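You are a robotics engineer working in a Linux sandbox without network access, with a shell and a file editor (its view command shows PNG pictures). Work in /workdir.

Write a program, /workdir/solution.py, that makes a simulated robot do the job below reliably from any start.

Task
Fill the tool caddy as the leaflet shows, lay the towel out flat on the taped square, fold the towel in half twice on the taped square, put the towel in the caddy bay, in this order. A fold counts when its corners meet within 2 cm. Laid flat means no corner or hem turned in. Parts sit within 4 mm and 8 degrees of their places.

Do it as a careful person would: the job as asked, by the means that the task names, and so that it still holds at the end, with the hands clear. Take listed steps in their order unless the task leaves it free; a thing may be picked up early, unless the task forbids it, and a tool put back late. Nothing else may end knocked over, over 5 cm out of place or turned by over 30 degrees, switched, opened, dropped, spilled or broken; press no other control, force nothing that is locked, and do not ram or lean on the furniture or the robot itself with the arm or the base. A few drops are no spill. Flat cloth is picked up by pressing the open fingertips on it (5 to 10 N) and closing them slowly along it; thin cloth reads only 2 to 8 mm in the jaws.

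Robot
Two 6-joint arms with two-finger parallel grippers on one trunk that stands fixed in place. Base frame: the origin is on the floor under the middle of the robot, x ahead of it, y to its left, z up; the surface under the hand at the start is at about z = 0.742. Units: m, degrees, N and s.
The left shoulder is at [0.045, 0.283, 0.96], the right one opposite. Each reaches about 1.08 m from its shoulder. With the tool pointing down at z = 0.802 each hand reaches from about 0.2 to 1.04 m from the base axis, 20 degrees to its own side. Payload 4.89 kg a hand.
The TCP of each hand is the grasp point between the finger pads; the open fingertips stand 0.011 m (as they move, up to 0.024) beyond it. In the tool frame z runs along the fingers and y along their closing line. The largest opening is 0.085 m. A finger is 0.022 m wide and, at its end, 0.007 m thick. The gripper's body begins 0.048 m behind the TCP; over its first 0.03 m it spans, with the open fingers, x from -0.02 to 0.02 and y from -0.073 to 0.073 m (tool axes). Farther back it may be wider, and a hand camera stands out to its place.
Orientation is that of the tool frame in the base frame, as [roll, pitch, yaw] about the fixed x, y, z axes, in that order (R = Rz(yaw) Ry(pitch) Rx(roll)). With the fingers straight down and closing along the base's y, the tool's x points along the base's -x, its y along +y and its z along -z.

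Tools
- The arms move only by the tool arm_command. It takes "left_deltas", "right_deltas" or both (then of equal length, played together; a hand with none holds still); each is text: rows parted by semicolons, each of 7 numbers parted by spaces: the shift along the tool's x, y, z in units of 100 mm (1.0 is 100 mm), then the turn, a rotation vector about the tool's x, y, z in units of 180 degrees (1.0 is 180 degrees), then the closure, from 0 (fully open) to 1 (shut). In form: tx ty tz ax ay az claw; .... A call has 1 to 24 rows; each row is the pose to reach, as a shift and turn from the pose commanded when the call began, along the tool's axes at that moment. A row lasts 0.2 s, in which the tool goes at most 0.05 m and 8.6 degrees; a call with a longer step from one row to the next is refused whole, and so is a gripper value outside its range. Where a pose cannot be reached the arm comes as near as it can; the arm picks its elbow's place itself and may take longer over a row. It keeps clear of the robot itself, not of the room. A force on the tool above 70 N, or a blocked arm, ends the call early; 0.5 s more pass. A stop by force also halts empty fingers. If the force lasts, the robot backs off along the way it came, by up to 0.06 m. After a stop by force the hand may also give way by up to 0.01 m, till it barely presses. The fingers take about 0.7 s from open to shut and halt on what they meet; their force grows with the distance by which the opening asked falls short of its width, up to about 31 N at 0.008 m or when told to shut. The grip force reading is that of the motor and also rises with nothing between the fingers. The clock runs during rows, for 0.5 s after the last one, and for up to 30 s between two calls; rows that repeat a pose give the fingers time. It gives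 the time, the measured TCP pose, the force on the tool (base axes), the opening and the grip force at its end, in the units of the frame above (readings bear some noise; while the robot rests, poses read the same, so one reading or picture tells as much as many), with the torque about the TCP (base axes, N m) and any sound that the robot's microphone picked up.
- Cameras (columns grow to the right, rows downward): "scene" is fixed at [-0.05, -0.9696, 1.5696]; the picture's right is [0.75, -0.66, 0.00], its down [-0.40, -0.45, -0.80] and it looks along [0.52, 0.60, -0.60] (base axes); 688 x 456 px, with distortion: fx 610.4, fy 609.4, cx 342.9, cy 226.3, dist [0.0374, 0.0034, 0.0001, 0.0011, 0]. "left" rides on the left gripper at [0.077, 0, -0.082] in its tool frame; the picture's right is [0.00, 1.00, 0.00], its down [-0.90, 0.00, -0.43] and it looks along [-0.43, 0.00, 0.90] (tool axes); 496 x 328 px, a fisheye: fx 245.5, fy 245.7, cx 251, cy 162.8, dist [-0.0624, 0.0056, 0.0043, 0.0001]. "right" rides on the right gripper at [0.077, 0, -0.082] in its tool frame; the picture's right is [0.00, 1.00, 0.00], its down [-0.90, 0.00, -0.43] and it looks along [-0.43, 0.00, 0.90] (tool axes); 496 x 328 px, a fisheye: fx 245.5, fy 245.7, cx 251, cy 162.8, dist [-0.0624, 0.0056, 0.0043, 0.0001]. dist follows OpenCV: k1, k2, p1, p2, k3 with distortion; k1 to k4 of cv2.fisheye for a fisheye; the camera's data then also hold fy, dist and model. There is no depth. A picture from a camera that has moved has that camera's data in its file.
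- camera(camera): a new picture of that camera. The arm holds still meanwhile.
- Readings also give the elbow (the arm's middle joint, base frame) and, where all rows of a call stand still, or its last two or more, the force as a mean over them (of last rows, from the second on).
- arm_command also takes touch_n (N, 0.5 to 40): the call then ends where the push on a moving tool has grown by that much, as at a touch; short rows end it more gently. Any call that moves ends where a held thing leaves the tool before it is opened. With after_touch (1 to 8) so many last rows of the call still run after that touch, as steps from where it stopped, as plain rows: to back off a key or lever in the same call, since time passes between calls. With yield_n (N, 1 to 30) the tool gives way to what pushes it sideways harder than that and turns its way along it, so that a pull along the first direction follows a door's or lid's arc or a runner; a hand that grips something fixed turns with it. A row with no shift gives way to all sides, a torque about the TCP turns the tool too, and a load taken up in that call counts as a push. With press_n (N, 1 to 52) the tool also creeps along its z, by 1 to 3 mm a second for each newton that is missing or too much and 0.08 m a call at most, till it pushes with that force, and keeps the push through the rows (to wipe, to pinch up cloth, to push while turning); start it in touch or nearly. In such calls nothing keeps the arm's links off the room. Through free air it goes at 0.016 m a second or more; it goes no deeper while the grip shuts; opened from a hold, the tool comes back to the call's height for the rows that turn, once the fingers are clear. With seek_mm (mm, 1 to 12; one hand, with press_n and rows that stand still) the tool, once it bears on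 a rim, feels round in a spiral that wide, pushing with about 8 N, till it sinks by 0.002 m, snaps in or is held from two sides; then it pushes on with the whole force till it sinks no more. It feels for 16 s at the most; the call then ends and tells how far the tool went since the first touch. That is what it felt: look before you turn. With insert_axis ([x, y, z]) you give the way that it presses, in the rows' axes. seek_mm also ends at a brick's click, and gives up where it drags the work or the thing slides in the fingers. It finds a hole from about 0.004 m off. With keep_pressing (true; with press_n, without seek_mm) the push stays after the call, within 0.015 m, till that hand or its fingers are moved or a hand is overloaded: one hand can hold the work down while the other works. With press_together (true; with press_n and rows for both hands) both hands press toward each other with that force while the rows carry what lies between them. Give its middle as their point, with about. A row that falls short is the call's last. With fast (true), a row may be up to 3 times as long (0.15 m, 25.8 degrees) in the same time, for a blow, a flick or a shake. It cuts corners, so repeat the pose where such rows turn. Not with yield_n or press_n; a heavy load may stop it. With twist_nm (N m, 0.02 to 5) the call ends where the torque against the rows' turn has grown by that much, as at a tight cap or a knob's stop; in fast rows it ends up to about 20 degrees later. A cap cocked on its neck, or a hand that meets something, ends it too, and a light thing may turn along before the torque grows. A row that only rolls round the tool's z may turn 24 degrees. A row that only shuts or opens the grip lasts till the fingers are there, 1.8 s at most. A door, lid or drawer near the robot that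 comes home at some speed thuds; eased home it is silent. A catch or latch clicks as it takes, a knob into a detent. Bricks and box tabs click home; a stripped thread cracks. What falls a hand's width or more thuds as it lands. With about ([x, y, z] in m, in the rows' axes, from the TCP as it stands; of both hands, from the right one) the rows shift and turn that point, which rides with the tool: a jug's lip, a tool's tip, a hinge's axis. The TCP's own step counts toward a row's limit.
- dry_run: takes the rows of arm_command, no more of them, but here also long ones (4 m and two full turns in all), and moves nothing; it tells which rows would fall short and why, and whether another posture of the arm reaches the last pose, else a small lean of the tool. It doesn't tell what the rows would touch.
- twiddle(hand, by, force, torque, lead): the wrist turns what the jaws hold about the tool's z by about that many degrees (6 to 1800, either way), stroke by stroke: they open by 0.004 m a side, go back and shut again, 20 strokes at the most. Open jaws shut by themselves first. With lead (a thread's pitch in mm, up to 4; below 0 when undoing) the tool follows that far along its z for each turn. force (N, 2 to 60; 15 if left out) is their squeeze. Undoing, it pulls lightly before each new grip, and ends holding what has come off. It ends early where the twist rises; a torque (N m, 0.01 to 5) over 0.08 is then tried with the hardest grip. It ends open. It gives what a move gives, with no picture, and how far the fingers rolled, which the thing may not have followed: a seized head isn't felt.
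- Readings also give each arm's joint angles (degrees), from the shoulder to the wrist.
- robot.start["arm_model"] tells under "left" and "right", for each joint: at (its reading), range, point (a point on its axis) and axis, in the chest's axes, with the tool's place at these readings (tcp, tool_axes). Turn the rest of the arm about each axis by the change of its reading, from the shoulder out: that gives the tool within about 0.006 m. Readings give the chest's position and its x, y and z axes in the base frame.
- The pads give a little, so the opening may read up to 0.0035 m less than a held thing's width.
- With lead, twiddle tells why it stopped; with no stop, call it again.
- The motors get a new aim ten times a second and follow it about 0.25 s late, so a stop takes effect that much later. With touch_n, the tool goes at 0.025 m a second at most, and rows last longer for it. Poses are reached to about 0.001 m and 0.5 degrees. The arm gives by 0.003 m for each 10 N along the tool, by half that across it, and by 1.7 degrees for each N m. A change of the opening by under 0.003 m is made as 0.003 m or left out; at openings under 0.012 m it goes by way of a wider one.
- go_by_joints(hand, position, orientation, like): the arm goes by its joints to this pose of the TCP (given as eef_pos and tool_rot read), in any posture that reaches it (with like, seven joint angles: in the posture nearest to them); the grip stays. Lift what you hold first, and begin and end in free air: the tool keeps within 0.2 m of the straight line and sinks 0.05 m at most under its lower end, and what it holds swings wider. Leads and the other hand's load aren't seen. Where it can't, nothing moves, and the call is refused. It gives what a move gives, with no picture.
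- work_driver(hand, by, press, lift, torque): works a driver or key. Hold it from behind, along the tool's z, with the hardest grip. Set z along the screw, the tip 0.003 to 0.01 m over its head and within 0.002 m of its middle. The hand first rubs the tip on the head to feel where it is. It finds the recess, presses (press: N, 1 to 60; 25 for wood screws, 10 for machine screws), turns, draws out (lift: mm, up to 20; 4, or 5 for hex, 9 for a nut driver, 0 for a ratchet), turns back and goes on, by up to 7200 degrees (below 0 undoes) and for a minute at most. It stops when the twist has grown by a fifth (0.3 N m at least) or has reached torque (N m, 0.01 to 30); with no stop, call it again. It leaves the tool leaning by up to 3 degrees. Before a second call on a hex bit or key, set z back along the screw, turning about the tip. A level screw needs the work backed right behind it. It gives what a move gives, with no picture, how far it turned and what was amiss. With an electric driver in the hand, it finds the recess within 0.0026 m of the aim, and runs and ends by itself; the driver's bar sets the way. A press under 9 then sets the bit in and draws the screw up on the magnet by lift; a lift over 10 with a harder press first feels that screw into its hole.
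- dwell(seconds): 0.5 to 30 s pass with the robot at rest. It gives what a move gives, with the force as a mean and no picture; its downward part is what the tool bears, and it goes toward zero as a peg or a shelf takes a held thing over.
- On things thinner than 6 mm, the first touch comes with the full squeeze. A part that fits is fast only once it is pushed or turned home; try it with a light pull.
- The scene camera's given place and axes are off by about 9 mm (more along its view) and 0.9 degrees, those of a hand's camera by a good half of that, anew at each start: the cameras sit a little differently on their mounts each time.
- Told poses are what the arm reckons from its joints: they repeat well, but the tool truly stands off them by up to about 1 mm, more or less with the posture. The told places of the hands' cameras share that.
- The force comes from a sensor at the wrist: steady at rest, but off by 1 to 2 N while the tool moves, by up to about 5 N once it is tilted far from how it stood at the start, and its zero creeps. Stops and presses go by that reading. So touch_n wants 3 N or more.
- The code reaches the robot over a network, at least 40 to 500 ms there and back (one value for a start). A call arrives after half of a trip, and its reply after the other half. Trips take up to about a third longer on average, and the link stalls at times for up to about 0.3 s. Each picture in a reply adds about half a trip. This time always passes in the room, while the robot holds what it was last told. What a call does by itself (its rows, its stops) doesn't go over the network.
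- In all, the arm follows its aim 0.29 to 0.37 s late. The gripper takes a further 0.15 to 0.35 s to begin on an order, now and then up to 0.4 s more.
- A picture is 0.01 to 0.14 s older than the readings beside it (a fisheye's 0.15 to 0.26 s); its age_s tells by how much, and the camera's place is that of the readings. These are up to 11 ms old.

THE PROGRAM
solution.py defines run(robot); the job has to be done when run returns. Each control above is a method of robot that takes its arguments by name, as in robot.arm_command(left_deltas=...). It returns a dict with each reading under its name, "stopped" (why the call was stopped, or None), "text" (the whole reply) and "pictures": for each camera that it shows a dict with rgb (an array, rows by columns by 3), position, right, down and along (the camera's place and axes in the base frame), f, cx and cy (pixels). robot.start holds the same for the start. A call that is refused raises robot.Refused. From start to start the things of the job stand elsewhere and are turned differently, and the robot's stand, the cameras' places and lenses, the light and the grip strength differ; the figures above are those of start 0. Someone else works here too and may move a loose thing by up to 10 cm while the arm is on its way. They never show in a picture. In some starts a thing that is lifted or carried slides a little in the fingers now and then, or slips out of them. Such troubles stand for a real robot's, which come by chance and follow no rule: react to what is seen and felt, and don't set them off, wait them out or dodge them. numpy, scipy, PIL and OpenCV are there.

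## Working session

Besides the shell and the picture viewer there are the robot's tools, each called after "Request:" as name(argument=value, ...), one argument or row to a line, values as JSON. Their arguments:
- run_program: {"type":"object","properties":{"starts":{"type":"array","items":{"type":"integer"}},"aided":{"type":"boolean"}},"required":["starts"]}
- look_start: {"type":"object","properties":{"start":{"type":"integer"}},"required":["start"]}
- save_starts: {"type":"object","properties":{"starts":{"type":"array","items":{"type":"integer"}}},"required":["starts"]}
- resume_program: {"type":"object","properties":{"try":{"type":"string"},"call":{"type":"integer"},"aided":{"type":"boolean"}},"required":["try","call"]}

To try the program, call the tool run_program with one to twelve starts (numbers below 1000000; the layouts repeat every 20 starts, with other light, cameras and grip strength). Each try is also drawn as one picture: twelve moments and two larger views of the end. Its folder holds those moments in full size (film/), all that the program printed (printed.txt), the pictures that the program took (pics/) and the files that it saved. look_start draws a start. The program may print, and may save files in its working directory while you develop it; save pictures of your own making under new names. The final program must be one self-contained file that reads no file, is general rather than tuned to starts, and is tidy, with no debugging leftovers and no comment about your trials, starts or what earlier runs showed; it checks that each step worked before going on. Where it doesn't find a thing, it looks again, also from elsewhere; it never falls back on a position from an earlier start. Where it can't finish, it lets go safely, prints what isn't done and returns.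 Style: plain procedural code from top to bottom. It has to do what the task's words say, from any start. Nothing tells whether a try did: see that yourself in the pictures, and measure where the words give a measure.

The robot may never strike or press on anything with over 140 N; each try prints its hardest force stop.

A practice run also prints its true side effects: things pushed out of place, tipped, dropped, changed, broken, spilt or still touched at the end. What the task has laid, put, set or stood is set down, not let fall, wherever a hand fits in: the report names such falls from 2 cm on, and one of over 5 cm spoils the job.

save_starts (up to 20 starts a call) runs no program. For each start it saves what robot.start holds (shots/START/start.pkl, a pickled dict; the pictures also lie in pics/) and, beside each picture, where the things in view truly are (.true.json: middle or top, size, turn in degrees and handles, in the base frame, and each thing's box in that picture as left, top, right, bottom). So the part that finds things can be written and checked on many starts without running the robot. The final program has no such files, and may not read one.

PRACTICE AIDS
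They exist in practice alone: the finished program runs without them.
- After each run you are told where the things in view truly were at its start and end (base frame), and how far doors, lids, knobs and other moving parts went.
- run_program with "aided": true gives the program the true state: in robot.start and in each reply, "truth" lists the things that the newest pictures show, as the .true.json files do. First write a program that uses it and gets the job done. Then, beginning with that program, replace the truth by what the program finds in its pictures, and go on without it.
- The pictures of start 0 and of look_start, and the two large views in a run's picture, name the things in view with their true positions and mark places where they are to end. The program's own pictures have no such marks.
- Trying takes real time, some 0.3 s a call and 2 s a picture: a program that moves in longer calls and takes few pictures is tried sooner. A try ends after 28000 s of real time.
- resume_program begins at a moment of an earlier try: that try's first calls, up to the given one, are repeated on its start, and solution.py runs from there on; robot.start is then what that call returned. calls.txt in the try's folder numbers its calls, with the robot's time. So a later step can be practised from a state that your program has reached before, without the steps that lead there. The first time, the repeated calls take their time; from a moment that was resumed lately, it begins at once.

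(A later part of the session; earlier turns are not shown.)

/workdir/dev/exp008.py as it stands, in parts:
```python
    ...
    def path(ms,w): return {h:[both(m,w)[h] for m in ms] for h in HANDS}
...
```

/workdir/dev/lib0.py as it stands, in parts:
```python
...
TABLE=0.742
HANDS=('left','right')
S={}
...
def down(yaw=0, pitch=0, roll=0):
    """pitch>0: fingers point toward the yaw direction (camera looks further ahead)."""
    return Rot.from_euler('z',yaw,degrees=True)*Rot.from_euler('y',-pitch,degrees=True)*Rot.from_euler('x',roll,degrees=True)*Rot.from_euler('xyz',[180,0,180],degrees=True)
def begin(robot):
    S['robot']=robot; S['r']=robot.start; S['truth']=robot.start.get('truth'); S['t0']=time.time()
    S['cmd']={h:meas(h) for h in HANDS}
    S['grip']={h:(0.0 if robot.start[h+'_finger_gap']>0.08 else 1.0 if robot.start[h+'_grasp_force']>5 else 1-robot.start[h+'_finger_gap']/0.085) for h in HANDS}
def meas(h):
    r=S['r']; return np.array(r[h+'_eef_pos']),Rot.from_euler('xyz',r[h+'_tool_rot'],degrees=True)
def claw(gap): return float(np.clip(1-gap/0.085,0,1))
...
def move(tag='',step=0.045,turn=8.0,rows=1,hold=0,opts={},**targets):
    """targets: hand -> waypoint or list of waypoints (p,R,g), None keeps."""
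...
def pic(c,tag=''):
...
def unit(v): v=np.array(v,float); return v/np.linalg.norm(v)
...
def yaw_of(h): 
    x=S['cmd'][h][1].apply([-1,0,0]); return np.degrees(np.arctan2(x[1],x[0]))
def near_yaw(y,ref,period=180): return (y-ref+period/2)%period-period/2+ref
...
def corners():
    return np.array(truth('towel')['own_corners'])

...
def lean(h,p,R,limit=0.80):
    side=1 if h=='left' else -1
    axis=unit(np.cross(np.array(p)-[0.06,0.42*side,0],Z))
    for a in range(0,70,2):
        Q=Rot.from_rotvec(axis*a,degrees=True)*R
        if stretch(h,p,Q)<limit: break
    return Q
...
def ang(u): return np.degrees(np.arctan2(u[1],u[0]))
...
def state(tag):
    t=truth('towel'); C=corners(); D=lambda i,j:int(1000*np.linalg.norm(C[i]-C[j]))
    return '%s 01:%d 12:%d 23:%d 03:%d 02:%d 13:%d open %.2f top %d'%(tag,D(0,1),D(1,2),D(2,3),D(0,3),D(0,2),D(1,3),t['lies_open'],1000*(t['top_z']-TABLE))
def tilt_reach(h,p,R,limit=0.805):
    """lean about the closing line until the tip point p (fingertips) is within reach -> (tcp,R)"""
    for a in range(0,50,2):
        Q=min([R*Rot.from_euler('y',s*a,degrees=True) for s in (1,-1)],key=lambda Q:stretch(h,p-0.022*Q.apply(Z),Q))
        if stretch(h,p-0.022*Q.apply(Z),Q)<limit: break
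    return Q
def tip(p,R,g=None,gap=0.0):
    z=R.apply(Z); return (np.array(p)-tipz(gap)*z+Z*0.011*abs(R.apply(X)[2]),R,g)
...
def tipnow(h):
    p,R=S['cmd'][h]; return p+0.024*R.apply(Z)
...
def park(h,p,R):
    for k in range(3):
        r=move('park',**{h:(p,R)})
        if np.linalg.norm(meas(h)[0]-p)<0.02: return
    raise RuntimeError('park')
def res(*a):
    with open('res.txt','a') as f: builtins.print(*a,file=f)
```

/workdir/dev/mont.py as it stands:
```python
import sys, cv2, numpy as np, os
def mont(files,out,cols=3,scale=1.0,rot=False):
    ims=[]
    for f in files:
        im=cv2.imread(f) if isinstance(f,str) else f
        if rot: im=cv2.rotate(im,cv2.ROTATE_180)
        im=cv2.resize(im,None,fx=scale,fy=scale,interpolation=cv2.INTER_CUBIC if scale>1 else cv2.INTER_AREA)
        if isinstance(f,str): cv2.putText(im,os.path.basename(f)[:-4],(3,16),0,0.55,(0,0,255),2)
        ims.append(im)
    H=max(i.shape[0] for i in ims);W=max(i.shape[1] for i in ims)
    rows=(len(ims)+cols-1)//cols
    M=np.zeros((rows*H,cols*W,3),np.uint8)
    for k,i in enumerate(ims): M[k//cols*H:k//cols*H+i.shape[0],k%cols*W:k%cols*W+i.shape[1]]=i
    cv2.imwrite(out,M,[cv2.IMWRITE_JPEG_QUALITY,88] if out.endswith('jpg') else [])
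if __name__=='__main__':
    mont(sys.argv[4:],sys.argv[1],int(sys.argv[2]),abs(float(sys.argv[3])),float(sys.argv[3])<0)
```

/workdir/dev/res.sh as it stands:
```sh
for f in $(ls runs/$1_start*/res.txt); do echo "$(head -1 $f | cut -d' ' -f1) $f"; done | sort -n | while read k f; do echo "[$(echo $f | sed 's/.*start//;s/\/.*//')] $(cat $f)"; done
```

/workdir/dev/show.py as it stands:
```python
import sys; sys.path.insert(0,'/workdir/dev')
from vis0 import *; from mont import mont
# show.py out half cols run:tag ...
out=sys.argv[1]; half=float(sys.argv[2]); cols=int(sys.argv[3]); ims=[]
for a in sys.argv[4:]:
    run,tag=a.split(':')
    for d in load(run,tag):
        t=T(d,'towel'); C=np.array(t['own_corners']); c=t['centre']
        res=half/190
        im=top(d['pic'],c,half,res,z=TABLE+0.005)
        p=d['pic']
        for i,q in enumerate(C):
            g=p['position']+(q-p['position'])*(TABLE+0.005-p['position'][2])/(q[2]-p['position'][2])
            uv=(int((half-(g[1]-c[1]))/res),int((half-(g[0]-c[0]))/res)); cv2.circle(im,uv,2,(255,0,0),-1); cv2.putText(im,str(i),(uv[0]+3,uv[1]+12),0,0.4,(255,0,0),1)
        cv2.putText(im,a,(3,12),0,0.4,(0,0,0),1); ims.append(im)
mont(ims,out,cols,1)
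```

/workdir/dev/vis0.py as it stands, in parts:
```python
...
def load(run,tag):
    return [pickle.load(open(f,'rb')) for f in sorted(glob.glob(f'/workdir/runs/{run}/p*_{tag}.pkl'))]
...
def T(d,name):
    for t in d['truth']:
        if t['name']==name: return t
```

```bash
cd /workdir; bash dev/res.sh 011
```

```text
[181] 0 (0.037, 0.005, 0, 0.035, 0.033, 0.008, 0, 0, 1, 0.038, 0.11, 0.01, 0, 'spine', 0.05)
w 0.257 flat 01:291 12:349 23:286 03:342 02:457 13:442 open 0.97 top 13
 f1 (0.0024, 0.0027) 2-1:[2,13,11] 3-0:[-12,16,15] top 16
 f2 0.0076 1-0:[-2,7,15] 2-0:[17,-18,0] 3-0:[-11,17,15] pen 0.26 top 38
 lift 01:86 12:108 23:78 03:32 02:101 13:84 open 0.12 top 197 0.0108
 bay 1-0:[-17,5,0] 2-0:[123,95,0] 3-0:[76,121,0] pen 0.19 top 56
[61] 1 (0.037, 0.005, 5, 0.035, 0.033, 0.008, 0, 5, -1, 0.038, 0.11, 0.01, 5, 'spine', 0.05)
w 0.256 flat 01:292 12:350 23:289 03:354 02:459 13:453 open 0.99 top 8
 f1 (0.0024, 0.0024) 2-1:[0,0,16] 3-0:[6,1,15] top 17
 f2 0.0048 0-1:[-3,-6,13] 2-1:[-13,1,0] 3-1:[-10,3,4] pen 0.26 top 27
 lift 01:57 12:28 23:16 03:21 02:36 13:36 open 0.09 top 198 0.0053
 bay 0-1:[-9,7,10] 2-1:[-13,34,0] 3-1:[-9,29,3] pen 0.26 top 34
[161] 2 (0.037, 0.005, 5, 0.035, 0.033, 0.012, 0, 5, 1, 0.038, 0.11, 0.015, 5, 'open', 0.05)
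w 0.261 flat 01:291 12:348 23:285 03:353 02:455 13:452 open 0.98 top 8
 f1 (0.0023, 0.0023) 2-1:[3,6,10] 3-0:[5,6,15] top 17
 f2 0.0036 1-0:[2,-3,8] 2-0:[6,-24,0] 3-0:[-5,5,5] pen 0.28 top 28
 lift 01:60 12:70 23:19 03:7 02:16 13:54 open 0.10 top 210 0.0069
 bay 1-0:[-13,-2,9] 2-0:[4,-20,0] 3-0:[-10,4,2] pen 0.26 top 30
[201] 3 (0.037, 0.005, 5, 0.035, 0.033, 0.018, 0, 5, -1, 0.038, 0.11, 0.02, 5, 'far', 0.05)
w 0.257 flat 01:291 12:347 23:288 03:353 02:458 13:450 open 0.98 top 10
 f1 (0.0023, 0.0023) 2-1:[-2,1,15] 3-0:[20,26,15] top 16
 f2 0.0031 0-1:[0,30,9] 2-1:[-14,1,2] 3-1:[-12,28,0] pen 0.29 top 24
 lift 01:50 12:14 23:30 03:35 02:37 13:41 open 0.07 top 241 0.0031
 bay 0-1:[13,39,12] 2-1:[0,12,1] 3-1:[33,16,0] pen 0.27 top 30
[121] 4 (0.037, 0.007, 5, 0.02, 0.033, 0.008, 0, 5, 1, 0.038, 0.085, 0.01, 5, 'far', 0.05)
w 0.260 flat 01:291 12:350 23:287 03:354 02:457 13:453 open 0.98 top 7
 f1 (0.0024, 0.0024) 2-1:[-2,6,9] 3-0:[21,2,16] top 17
 f2 0.0035 1-0:[20,-1,25] 2-0:[15,-22,5] 3-0:[9,7,12] pen 0.26 top 35
 lift 01:40 12:36 23:29 03:18 02:39 13:22 open 0.08 top 225 0.0028
 bay 1-0:[-7,19,11] 2-0:[-1,-18,0] 3-0:[-13,6,7] pen 0.25 top 47
[221] 5 (0.037, 0.007, 5, 0.02, 0.033, 0.012, 0, 5, -1, 0.038, 0.085, 0.015, 5, 'near', 0.05)
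miss (0.0024, 0.0)
[21] 6 (0.037, 0.007, 0, 0.05, 0.033, 0.012, 0, 5, 1, 0.034, 0.11, 0.015, 5, 'spine', 0.045)
w 0.255 flat 01:292 12:349 23:288 03:351 02:459 13:450 open 0.98 top 9
 f1 (0.002, 0.0024) 2-1:[-18,-5,13] 3-0:[-7,9,13] top 17
 f2 0.0048 1-0:[7,1,19] 2-0:[-10,1,8] 3-0:[-12,10,5] pen 0.26 top 27
 lift 01:62 12:46 23:5 03:24 02:24 13:49 open 0.10 top 205 0.0035
 bay 1-0:[-13,-19,21] 2-0:[-22,11,0] 3-0:[-14,23,9] pen 0.24 top 42
[101] 7 (0.037, 0.007, 15, 0.035, 0.028, 0.012, 0, 15, -1, 0.034, 0.11, 0.015, 15, 'open', 0.045)
w 0.259 flat 01:291 12:348 23:290 03:354 02:457 13:454 open 0.99 top 8
 f1 (0.0024, 0.0024) 2-1:[-23,5,10] 3-0:[-16,6,11] top 14
 f2 0.0052 0-1:[-3,3,9] 2-1:[-27,6,0] 3-1:[-20,9,5] pen 0.28 top 20
 lift 01:221 12:37 23:106 03:214 02:229 13:71 open 0.21 top 214 0.0088
 bay 0-1:[15,-11,20] 2-1:[-8,32,4] 3-1:[75,-47,2] pen 0.28 top 45
[1] 8 (0.034, 0.005, 5, 0.035, 0.028, 0.008, 0, 5, 1, 0.042, 0.11, 0.015, 5, 'spine', 0.055)
w 0.262 flat 01:292 12:351 23:287 03:351 02:459 13:451 open 0.98 top 7
 f1 (0.0024, 0.0027) 2-1:[-2,4,10] 3-0:[25,25,15] top 17
 f2 0.0045 1-0:[19,11,31] 2-0:[8,7,17] 3-0:[25,25,15] pen 0.26 top 32
 lift 01:52 12:18 23:37 03:41 02:42 13:28 open 0.09 top 198 0.0045
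 bay 1-0:[29,-4,9] 2-0:[22,-15,0] 3-0:[8,7,20] pen 0.25 top 43
[81] 9 (0.034, 0.005, 15, 0.02, 0.028, 0.012, 0, 15, -1, 0.042, 0.11, 0.012, 15, 'far', 0.055)
w 0.267 flat 01:292 12:351 23:292 03:348 02:462 13:449 open 0.99 top 11
 f1 (0.0028, 0.0023) 2-1:[-13,0,13] 3-0:[6,2,16] top 18
 f2 0.0032 0-1:[-13,-5,13] 2-1:[-19,1,0] 3-1:[-17,7,4] pen 0.26 top 25
 lift 01:34 12:23 23:8 03:13 02:17 13:30 open 0.07 top 237 0.0076
 bay 0-1:[-9,12,9] 2-1:[-12,10,2] 3-1:[-17,19,0] pen 0.25 top 32
[41] 10 (0.034, 0.007, 5, 0.035, 0.033, 0.012, 20, 5, 1, 0.038, 0.13, 0.012, 5, 'near', 0.045)
w 0.262 flat 01:291 12:351 23:287 03:352 02:458 13:451 open 0.98 top 8
 f1 (0.0024, 0.0029) 2-1:[-4,1,12] 3-0:[18,3,16] top 17
 f2 0.0041 1-0:[9,-24,13] 2-0:[7,-29,3] 3-0:[6,4,16] pen 0.29 top 21
 lift 01:69 12:69 23:61 03:20 02:78 13:70 open 0.10 top 248 0.0043
 bay 1-0:[74,53,7] 2-0:[12,-42,0] 3-0:[23,-1,2] pen 0.27 top 43
[141] 11 (0.034, 0.003, 5, 0.05, 0.028, 0.012, 20, 5, -1, 0.038, 0.13, 0.012, 5, 'spine', 0.05)
w 0.261 flat 01:291 12:352 23:288 03:349 02:460 13:449 open 0.99 top 10
 f1 (0.0024, 0.0024) 2-1:[0,6,8] 3-0:[4,14,15] top 18
 f2 0.0055 0-1:[13,24,0] 2-1:[-1,6,5] 3-1:[27,13,1] pen 0.26 top 25
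 lift 01:59 12:28 23:34 03:31 02:35 13:43 open 0.12 top 198 0.0059
 bay 0-1:[-52,37,0] 2-1:[-23,18,0] 3-1:[-3,45,0] pen 0.21 top 46
```

```bash
cd /workdir; cat > dev/moves.py <<'E'
import sys,glob; sys.path.insert(0,'/workdir/dev')
from vis0 import *
tags=sys.argv[2:]
L=[(int(open(f).read().split()[0]),f.split('/')[1]) for f in glob.glob(f'runs/{sys.argv[1]}_start*/res.txt')]
for k,run in sorted(L):
    try: C=[np.array(T(load(run,t)[0],'towel')['own_corners']) for t in tags]
    except Exception: continue
    f=lambda v:'(%d,%d,%d)'%tuple(np.round(v*1000))
    print(k,'f1 moved 0,1:',f(C[1][0]-C[0][0]),f(C[1][1]-C[0][1]),'| 3,2 vs old:',f(C[1][3]-C[0][0]),f(C[1][2]-C[0][1]),'| f2 bottom held/after:',*[f(C[j][b]-C[1][b]) for b in [0 if abs(C[3][0][1]-C[1][0][1])<0.1 else 1] for j in (2,3)])
E
python3 dev/moves.py 011 flat fold1 held2 fold2; python3 dev/show.py v/a.png 0.18 4 011_start161:fold1 011_start161:fold2 011_start201:fold1 011_start201:fold2 011_start1:fold1 011_start1:fold2 011_start41:fold1 011_start41:fold2
```

```text
0 f1 moved 0,1: (12,-11,-2) (6,-13,0) | 3,2 vs old: (0,5,13) (8,0,11) | f2 bottom held/after: (0,7,0) (0,7,0)
1 f1 moved 0,1: (-19,2,-2) (5,-1,0) | 3,2 vs old: (-13,3,13) (5,-1,16) | f2 bottom held/after: (4,-3,0) (2,-2,0)
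2 f1 moved 0,1: (4,-6,0) (2,-6,0) | 3,2 vs old: (9,0,15) (5,0,10) | f2 bottom held/after: (0,5,0) (0,5,-1)
3 f1 moved 0,1: (3,-3,0) (4,-1,0) | 3,2 vs old: (23,23,15) (2,0,15) | f2 bottom held/after: (0,-5,0) (1,-5,0)
4 f1 moved 0,1: (-51,6,-1) (15,-4,0) | 3,2 vs old: (-30,8,15) (13,2,9) | f2 bottom held/after: (5,4,0) (4,4,0)
6 f1 moved 0,1: (-26,3,-2) (-4,1,0) | 3,2 vs old: (-33,12,11) (-22,-4,13) | f2 bottom held/after: (2,4,0) (2,4,0)
7 f1 moved 0,1: (-22,-3,-1) (-2,-6,0) | 3,2 vs old: (-38,3,10) (-25,-1,10) | f2 bottom held/after: (0,-2,0) (1,0,0)
8 f1 moved 0,1: (-3,-1,-1) (3,-3,0) | 3,2 vs old: (22,24,14) (1,1,10) | f2 bottom held/after: (0,7,-1) (0,7,-1)
9 f1 moved 0,1: (-6,-2,-1) (10,-3,0) | 3,2 vs old: (0,0,15) (-3,-3,13) | f2 bottom held/after: (0,-2,0) (0,-2,0)
10 f1 moved 0,1: (-11,-1,-2) (4,-1,0) | 3,2 vs old: (7,2,14) (0,0,12) | f2 bottom held/after: (7,0,1) (7,-1,0)
11 f1 moved 0,1: (-14,-3,-2) (4,-1,0) | 3,2 vs old: (-10,11,13) (4,5,8) | f2 bottom held/after: (1,-3,0) (2,12,0)
```

View /workdir/v/a.png

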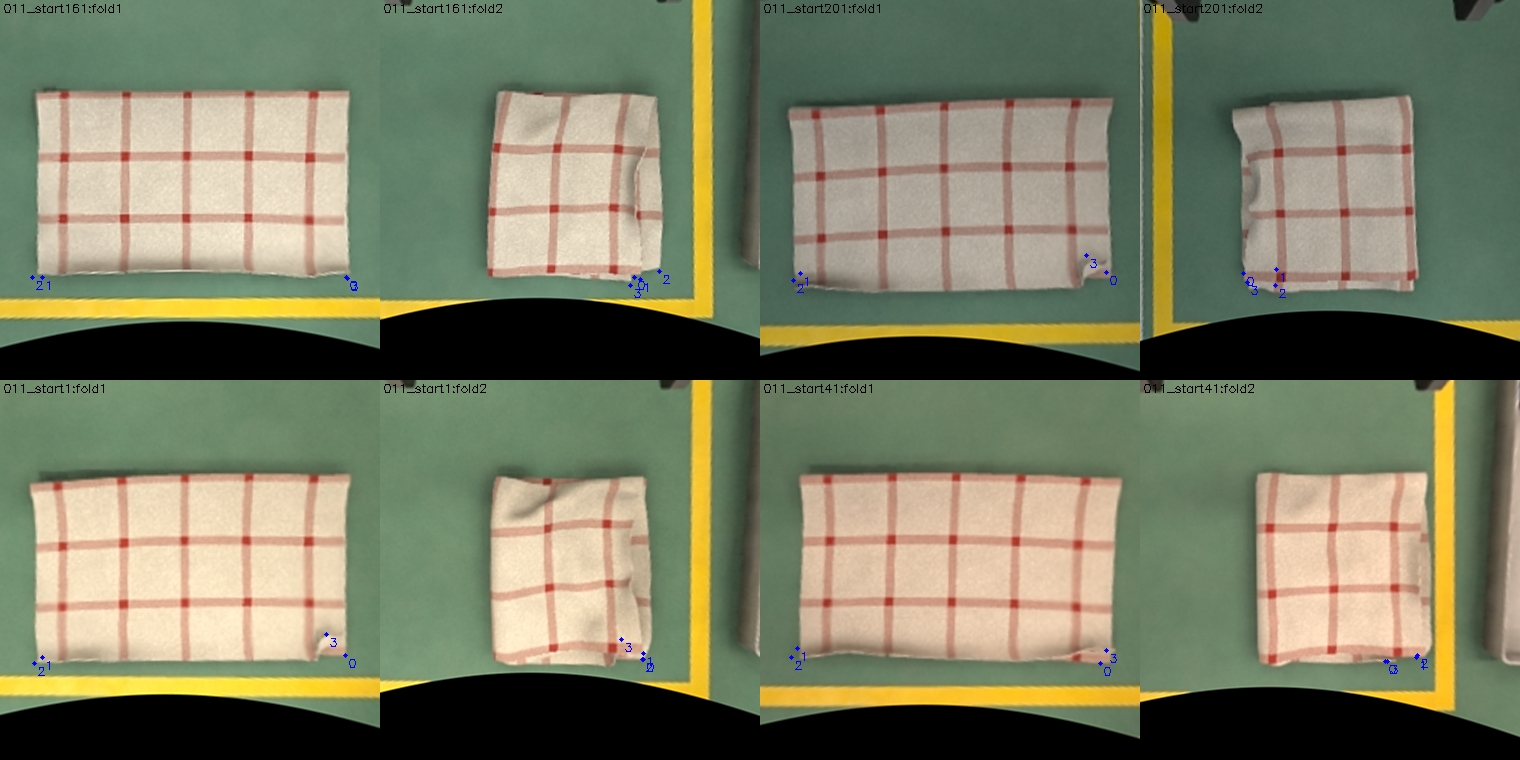

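```bash
cd /workdir; cp solution.py dev/exp011.py
grep -n camera runs/011_start61/calls.txt; cat > solution.py <<'E'
import sys; sys.path.insert(0,'/workdir/dev')
from lib0 import *
def run(robot):
    begin(robot); S['r']=robot.dwell(seconds=0.5); S['cmd']={h:meas(h) for h in HANDS}
    def shot(tag,hs=HANDS):
        for h in hs: pic(h,tag)
        res(tag,np.round((corners()-C0)*1000).astype(int).tolist(),[S['r'][h+'_finger_gap'] for h in hs])
    pic('left','a'); C=corners(); C0=C[[0,1,1,0]]; shot('a',())
    def pinch5(T,bite,op):
        G={h:(np.array(c)+u*(bite-op/2))*[1,1,0]+Z*(TABLE+0.0005) for h,(c,u,y) in T.items()}
        R={h:tilt_reach(h,G[h]+0.04*Z,down(T[h][2])) for h in T}
        move('go',**{h:tip(G[h]+0.07*Z,tilt_reach(h,G[h]+0.07*Z,down(T[h][2])),claw(op),op) for h in T})
        move('over',**{h:[tip(G[h]+z*Z,R[h],claw(op),op) for z in (0.035,0.012,0.004,0)] for h in T})
        move('press',**{h:(None,) for h in T},rows=3,opts=dict(press_n=7)); shot('press',T)
        for g0,g in ((op,0.025),(0.025,0.012),(0.012,0)):
            move('pinch',**{h:(S['cmd'][h][0]+T[h][1]*(g0-g)/2,None,claw(g)) for h in T},rows=4,hold=3,opts=dict(press_n=7)); shot('g%d'%(g*1000),T)
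    def release(U,h0,bite,op=0.055):
        P0={h:tipnow(h)*[1,1,0]+Z*TABLE for h in U}
        def at(h,d,z,g):
            p=P0[h]+U[h]*(d+g/2)+Z*z; return tip(p,tilt_reach(h,p,down(yaw_of(h)),0.81),claw(g),g)
        shot('held',U)
        move('open',**{h:(None,None,claw(0.015)) for h in U}); shot('o15',U)
        move('adv',**{h:at(h,-0.005,h0,op) for h in U},step=0.008); shot('adv',U)
        move('up',**{h:at(h,-0.005,0.07,op) for h in U}); shot('up',U)
    ex=unit((C[2]-C[1]+C[3]-C[0])*[1,1,0]); ey=np.cross(Z,ex); a0=ang(ex); inset=0.035; bite1=0.04
    T={'left':(C[2]-ey*inset,-ex,a0-90),'right':(C[3]+ey*inset,-ex,a0+90)}
    pinch5(T,bite1,0.055)
    G={h:tipnow(h) for h in T}; W={}
    for h,s,i,j in (('left',1,2,1),('right',-1,3,0)):
        end=C[j]+ex*bite1-s*ey*inset; end[2]=TABLE+0.012
        W[h]=[]
        for f in np.linspace(0,1,9)[1:]:
            q=(1-np.cos(np.pi*f))/2*0.5+f*0.5
            p=G[h]+(end-G[h])*q+Z*0.125*np.sin(np.pi*f)-ey*s*0.003*np.sin(np.pi*f)
            R=down(T[h][2]); R=lean(h,p-0.024*R.apply(Z),R,0.805)
            W[h].append((p-0.024*R.apply(Z),R))
    r=move('fold',**W,step=0.025)
    release({'left':-ex,'right':-ex},0.012,bite1)
    park('right',np.array([0.42,-0.24,1.0]),down(45))
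    C=corners(); A=C[0]; B=C[1]; u=unit((B-A)*[1,1,0]); ex=np.cross(u,Z); a0=ang(ex); C0=C[[1,1,1,1]]
    move('go',left=(S['cmd']['left'][0]+0.05*Z,down(0)))
    pinch5({'left':(A+ex*0.082,u,a0)},0.042,0.06)
    G=tipnow('left'); end=B+ex*0.082-u*0.042; end[2]=TABLE+0.015; W=[]
    for f in np.linspace(0,1,9)[1:]:
        q=(1-np.cos(np.pi*f))/2*0.5+f*0.5
        W.append(tip(G+(end-G)*q+Z*0.11*np.sin(np.pi*f),down(a0)))
    move('fold',left=W[:4],step=0.025); shot('mid',['left']); move('fold',left=W[4:],step=0.025)
    release({'left':u},0.015,0.042)
E
```

```text
17:17 37.5 s camera
29:29 66.7 s camera
35:35 78.7 s camera
41:41 89.4 s camera
47:47 101.2 s camera
53:53 112.5 s camera
```

Request:
resume_program(
  try="011_start61",
  call=17,
  aided=true,
)

```text
start 61: the program ran to its end; ended at 92 s after 50 calls; force stops 0; side effects: none; picture: runs/012_start61/film.png
truly, at the start (base frame, m): tool caddy middle [0.624, -0.077, 0.756], turned -93.0 degrees; agate mortar middle [0.478, -0.285, 0.761], turned -90.0 degrees; brass sieve middle [0.551, -0.286, 0.76], turned -90.0 degrees; agate pestle middle [0.609, -0.286, 0.783], turned -90.0 degrees; powder brush middle [0.66, -0.286, 0.797], turned -90.0 degrees; micro spatula middle [0.711, -0.286, 0.802], turned -90.0 degrees; towel middle [0.535, 0.241, 0.759], its own corners [[0.491, 0.153, 0.743], [0.51, 0.292, 0.751], [0.501, 0.405, 0.743], [0.678, 0.206, 0.743]], 36% lying open; taped square top [0.65, 0.31, 0.742], turned -90.0 degrees; caddy bay top [0.588, -0.075, 0.746], turned -93.0 degrees; white drying tray middle [0.591, -0.286, 0.754], turned -90.0 degrees; grinding kit leaflet middle [0.919, -0.189, 0.875], turned -88.0 degrees
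truly, at the end (base frame, m): tool caddy middle [0.624, -0.077, 0.756], turned -93.0 degrees; agate mortar middle [0.478, -0.285, 0.761], turned -90.0 degrees; brass sieve middle [0.551, -0.286, 0.76], turned -90.0 degrees; agate pestle middle [0.609, -0.286, 0.783], turned -90.0 degrees; powder brush middle [0.66, -0.286, 0.797], turned -90.0 degrees; micro spatula middle [0.711, -0.286, 0.802], turned -90.0 degrees; towel middle [0.507, 0.356, 0.75], its own corners [[0.453, 0.413, 0.784], [0.445, 0.432, 0.743], [0.47, 0.434, 0.748], [0.494, 0.426, 0.747]], 22% lying open; caddy bay top [0.588, -0.075, 0.746], turned -93.0 degrees; white drying tray middle [0.591, -0.286, 0.754], turned -90.0 degrees
```

```bash
cd /workdir; cat runs/012*/res.txt; python3 - <<'E'
import sys,glob,pickle; sys.path.insert(0,'dev')
from mont import mont
import cv2
fs=sorted(glob.glob('runs/012_start61/p*_left_*.pkl'))[1:]
ims=[]
for f in fs:
    d=pickle.load(open(f,'rb')); im=d['pic']['rgb'][::-1,::-1,::-1][70:250,120:370].copy(); im=cv2.resize(im,None,fx=1.5,fy=1.5,interpolation=cv2.INTER_CUBIC)
    cv2.putText(im,d['tag'],(3,260),0,0.6,(255,0,0),2); 
    if d['tag']!='mid': ims.append(im)
mont(ims,'v/a.png',4,1)
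E
```

```text
a [[0, 0, 0], [0, 0, 0], [350, 7, 0], [354, 10, -2]] []
press [[0, 0, 0], [0, 0, 0], [350, 7, 0], [354, 10, -2]] [0.0559, 0.0552]
g25 [[9, -4, 0], [4, -4, 0], [341, 4, 0], [341, 14, 2]] [0.0248, 0.0252]
g12 [[10, -4, 0], [4, -4, 0], [330, 3, 5], [327, 13, 5]] [0.0124, 0.0115]
g0 [[8, -4, 0], [4, -4, 0], [322, 3, 3], [319, 12, 1]] [0.0032, 0.0019]
held [[-8, -3, 0], [19, -8, 0], [45, 0, 8], [45, 5, 16]] [0.0029, 0.0019]
o15 [[-10, -3, -1], [18, -7, 0], [48, -4, 4], [49, -1, 3]] [0.0149, 0.0151]
adv [[-49, 1, -2], [-14, -7, 0], [3, -2, 9], [8, -3, 5]] [0.0548, 0.0556]
up [[-48, -1, -2], [-14, -7, 0], [14, -5, 4], [9, -4, 5]] [0.0548, 0.0556]
press [[-32, -286, 0], [0, 0, 0], [28, 2, 4], [24, -289, 7]] [0.0592]
g25 [[-25, -294, 0], [1, -2, 0], [29, 0, 4], [29, -286, 23]] [0.0252]
g12 [[-16, -292, 0], [1, -2, 0], [29, -1, 4], [39, -278, 30]] [0.012]
g0 [[-10, -291, 0], [1, -3, 0], [30, -3, 4], [42, -277, 30]] [0.0043]
mid [[18, -202, 115], [1, -3, 0], [29, -3, 4], [57, -135, 108]] [0.0043]
held [[5, -79, 15], [-1, -2, 0], [24, -1, 6], [51, -12, 17]] [0.0043]
o15 [[7, -70, 42], [-1, -2, 0], [24, -1, 6], [48, -10, 12]] [0.0151]
adv [[7, -21, 41], [-1, -2, 0], [24, 0, 5], [48, -8, 4]] [0.0552]
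up [[7, -21, 41], [-1, -2, 0], [24, 0, 5], [48, -8, 4]] [0.0552]
```

View /workdir/v/a.png

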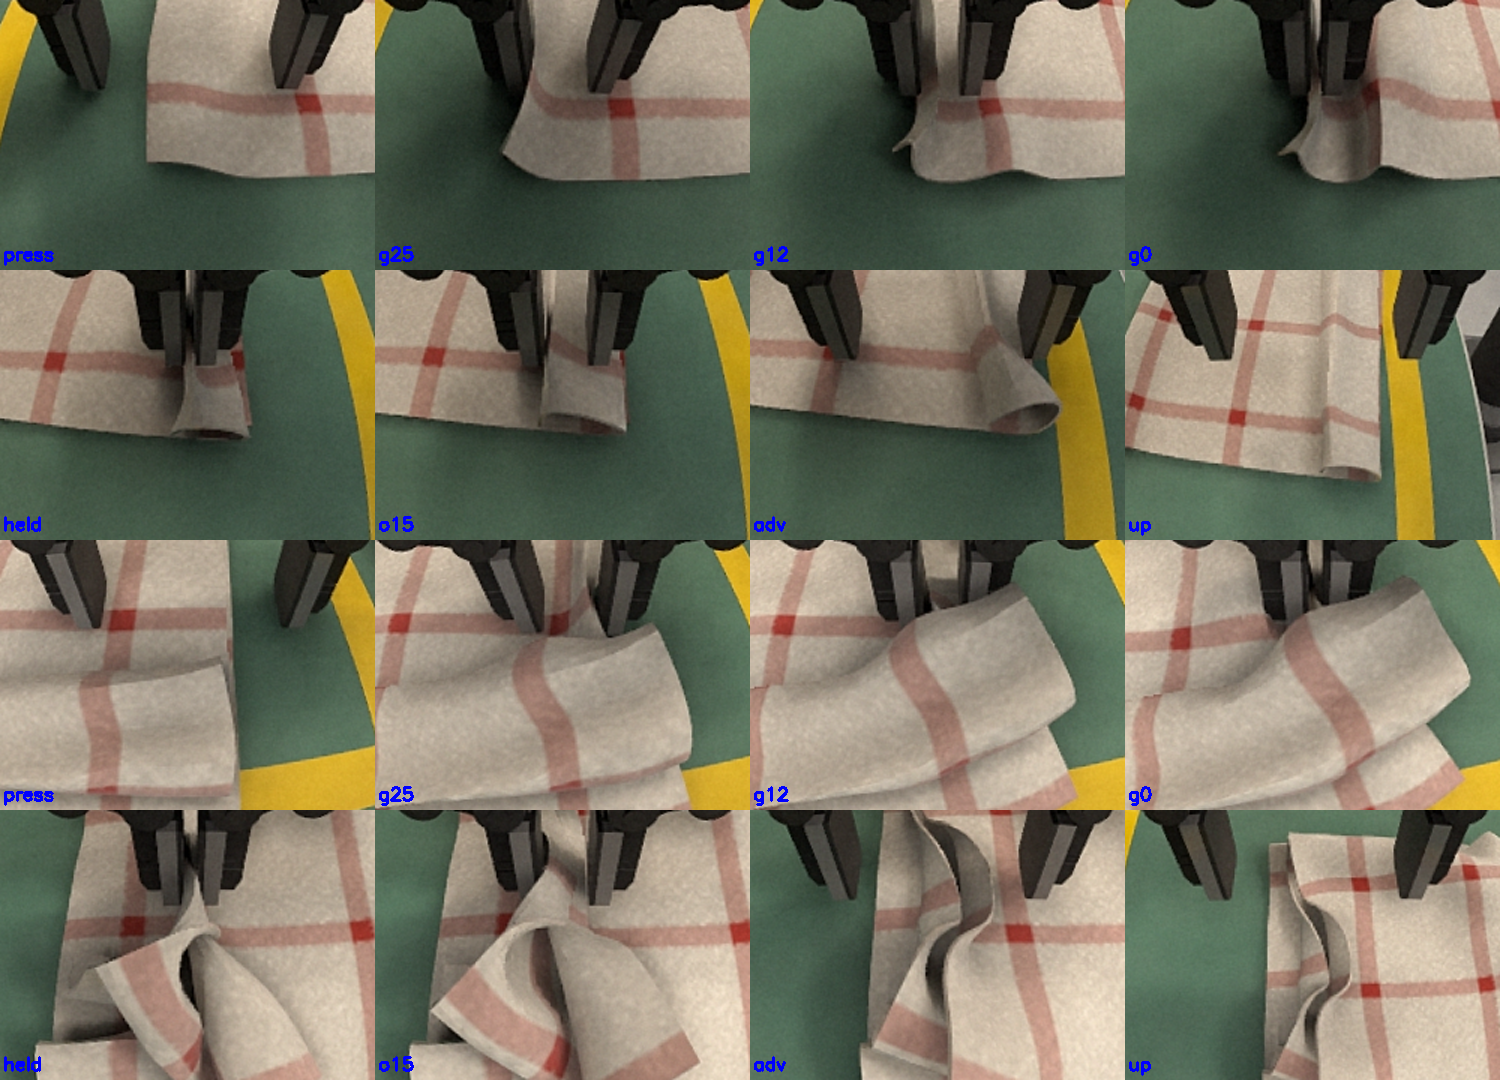

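```bash
cd /workdir; cat >> dev/lib0.py <<'E'
def pinch6(T,bite,op,F=7,roll=0,stay=0.5,z0=TABLE,rate=0.007):
    G={h:(np.array(c)+u*(bite-op/2))*[1,1,0]+Z*(z0+0.0005+op/2*abs(np.sin(np.radians(roll)))) for h,(c,u,y) in T.items()}
    D={h:Rot.from_rotvec(np.cross(T[h][1],Z)*roll,degrees=True)*down(T[h][2]) for h in T}
    R={h:tilt_reach(h,G[h]+0.04*Z,D[h]) for h in T}
    move('go',**{h:tip(G[h]+0.06*Z,tilt_reach(h,G[h]+0.06*Z,D[h]),claw(op),op) for h in T})
    move('over',**{h:[tip(G[h]+z*Z,R[h],claw(op),op) for z in (0.03,0.012,0.004,0)] for h in T})
    move('press',**{h:(None,) for h in T},rows=3,opts=dict(press_n=F))
    r=move('pinch',**{h:(S['cmd'][h][0]+T[h][1]*op*stay,None,1.0) for h in T},rows=int(op/rate),hold=3,opts=dict(press_n=F))
    for k in range(3):
        if min(r[h+'_grasp_force'] for h in T)>25: break
        r=move('wait',**{h:(None,) for h in T},rows=2,opts=dict(press_n=F))
    return r
E
cat > solution.py <<'E'
import sys; sys.path.insert(0,'/workdir/dev')
from lib0 import *
def run(robot):
    begin(robot); S['r']=robot.dwell(seconds=0.5); S['cmd']={h:meas(h) for h in HANDS}
    tests=[(0.012,0.03,7,0,0.5),(0.016,0.03,7,0,0.5),(0.020,0.035,7,0,0.5),(0.024,0.04,7,0,0.5),
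           (0.016,0.03,7,3,0.5),(0.020,0.035,7,3,0.5),(0.016,0.03,7,-3,0.5),(0.020,0.035,7,-3,0.5),
           (0.016,0.03,15,0,0.5),(0.020,0.035,15,0,0.5),(0.020,0.035,7,0,0),(0.028,0.04,7,0,0.5)]
    for k,(bite,op,F,roll,stay) in enumerate(tests):
        pic('left','a'); C=corners()
        i,j=[(1,2),(2,3),(3,0),(0,1)][k%4]; f=[0.5,0.28,0.72][k//4]
        e=C[i]+(C[j]-C[i])*f; u=unit(np.cross(C[j]-C[i],Z)); yaw=near_yaw(ang(u)+90,-20)
        r=pinch6({'left':(e,u,yaw)},bite,op,F,roll,stay); g=r['left_finger_gap']
        p=S['cmd']['left'][0]
        r=move('lift',left=(p+0.03*Z+u*0.01,)); pic('left','t%d'%k); res(k,tests[k],g,r['left_finger_gap'],state('')[-6:])
        move('down',left=(p+0.006*Z,)); move('open',left=(None,None,claw(0.04))); move('up',left=(p+0.08*Z,)); pic('left','u%d'%k); res('  ',state(''))
E
```

```text
(no output)
```

Request:
resume_program(
  try="011_start61",
  call=17,
  aided=true,
)

```text
start 61: the program ran to its end; ended at 245 s after 161 calls; force stops 0; side effects: none; picture: runs/013_start61/film.png
truly, at the start (base frame, m): tool caddy middle [0.624, -0.077, 0.756], turned -93.0 degrees; agate mortar middle [0.478, -0.285, 0.761], turned -90.0 degrees; brass sieve middle [0.551, -0.286, 0.76], turned -90.0 degrees; agate pestle middle [0.609, -0.286, 0.783], turned -90.0 degrees; powder brush middle [0.66, -0.286, 0.797], turned -90.0 degrees; micro spatula middle [0.711, -0.286, 0.802], turned -90.0 degrees; towel middle [0.535, 0.241, 0.759], its own corners [[0.491, 0.153, 0.743], [0.51, 0.292, 0.751], [0.501, 0.405, 0.743], [0.678, 0.206, 0.743]], 36% lying open; taped square top [0.65, 0.31, 0.742], turned -90.0 degrees; caddy bay top [0.588, -0.075, 0.746], turned -93.0 degrees; white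 drying tray middle [0.591, -0.286, 0.754], turned -90.0 degrees; grinding kit leaflet middle [0.919, -0.189, 0.875], turned -88.0 degrees
truly, at the end (base frame, m): tool caddy middle [0.624, -0.077, 0.756], turned -93.0 degrees; agate mortar middle [0.478, -0.285, 0.761], turned -90.0 degrees; brass sieve middle [0.551, -0.286, 0.76], turned -90.0 degrees; agate pestle middle [0.609, -0.286, 0.783], turned -90.0 degrees; powder brush middle [0.66, -0.286, 0.797], turned -90.0 degrees; micro spatula middle [0.711, -0.286, 0.802], turned -90.0 degrees; towel middle [0.639, 0.305, 0.744], its own corners [[0.457, 0.165, 0.743], [0.467, 0.447, 0.743], [0.813, 0.445, 0.743], [0.812, 0.162, 0.743]], 97% lying open; taped square top [0.65, 0.31, 0.742], turned -90.0 degrees; caddy bay top [0.588, -0.075, 0.746], turned -93.0 degrees; white drying tray middle [0.591, -0.286, 0.754], turned -90.0 degrees
```

```bash
cd /workdir; cat runs/013*/res.txt; cat > dev/jaws.py <<'E'
import sys,glob,pickle,re; sys.path.insert(0,'/workdir/dev')
from mont import mont
import cv2
ims=[]
for a in sys.argv[1:]:
  run,pat=a.split(':')
  for f in sorted(glob.glob(f'/workdir/runs/{run}/p*_left_*.pkl')):
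    d=pickle.load(open(f,'rb'))
    if not re.fullmatch(pat,d['tag']): continue
    im=d['pic']['rgb'][::-1,::-1,::-1][70:230,145:345].copy(); im=cv2.resize(im,None,fx=1.25,fy=1.25,interpolation=cv2.INTER_CUBIC)
    cv2.putText(im,f.split('/')[3].split('start')[1]+' '+d['tag'],(3,194),0,0.5,(255,0,0),1); ims.append(im)
mont(ims,'/workdir/v/a.png',6,1)
E
python3 dev/jaws.py '013_start61:t\d+'
```

```text
0 (0.012, 0.03, 7, 0, 0.5) 0.0 0.0  top 8
    01:291 12:351 23:288 03:352 02:458 13:452 open 0.98 top 8
1 (0.016, 0.03, 7, 0, 0.5) 0.0 0.0  top 8
    01:291 12:351 23:287 03:353 02:459 13:451 open 0.98 top 8
2 (0.02, 0.035, 7, 0, 0.5) 0.0019 0.0016 top 33
    01:293 12:351 23:289 03:336 02:454 13:446 open 0.97 top 15
3 (0.024, 0.04, 7, 0, 0.5) 0.0024 0.0024 top 40
    01:283 12:352 23:290 03:348 02:455 13:449 open 0.96 top 13
4 (0.016, 0.03, 7, 3, 0.5) 0.0016 0.0012 top 33
    01:291 12:342 23:291 03:350 02:454 13:449 open 0.97 top 11
5 (0.02, 0.035, 7, 3, 0.5) 0.0024 0.0024 top 40
    01:293 12:349 23:280 03:350 02:453 13:451 open 0.97 top 14
6 (0.016, 0.03, 7, -3, 0.5) 0.0 0.0  top 8
    01:294 12:349 23:286 03:352 02:456 13:453 open 0.97 top 8
7 (0.02, 0.035, 7, -3, 0.5) 0.0 0.0  top 9
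    01:291 12:349 23:288 03:351 02:455 13:453 open 0.98 top 9
8 (0.016, 0.03, 15, 0, 0.5) 0.0076 0.0024 top 34
    01:294 12:332 23:289 03:350 02:450 13:447 open 0.96 top 15
9 (0.02, 0.035, 15, 0, 0.5) 0.0019 0.0019 top 34
    01:293 12:349 23:273 03:351 02:452 13:447 open 0.96 top 11
10 (0.02, 0.035, 7, 0, 0) 0.0 0.0 top 12
    01:292 12:349 23:278 03:350 02:454 13:448 open 0.97 top 12
11 (0.028, 0.04, 7, 0, 0.5) 0.0029 0.0024 top 43
    01:282 12:346 23:283 03:355 02:452 13:447 open 0.97 top 11
```

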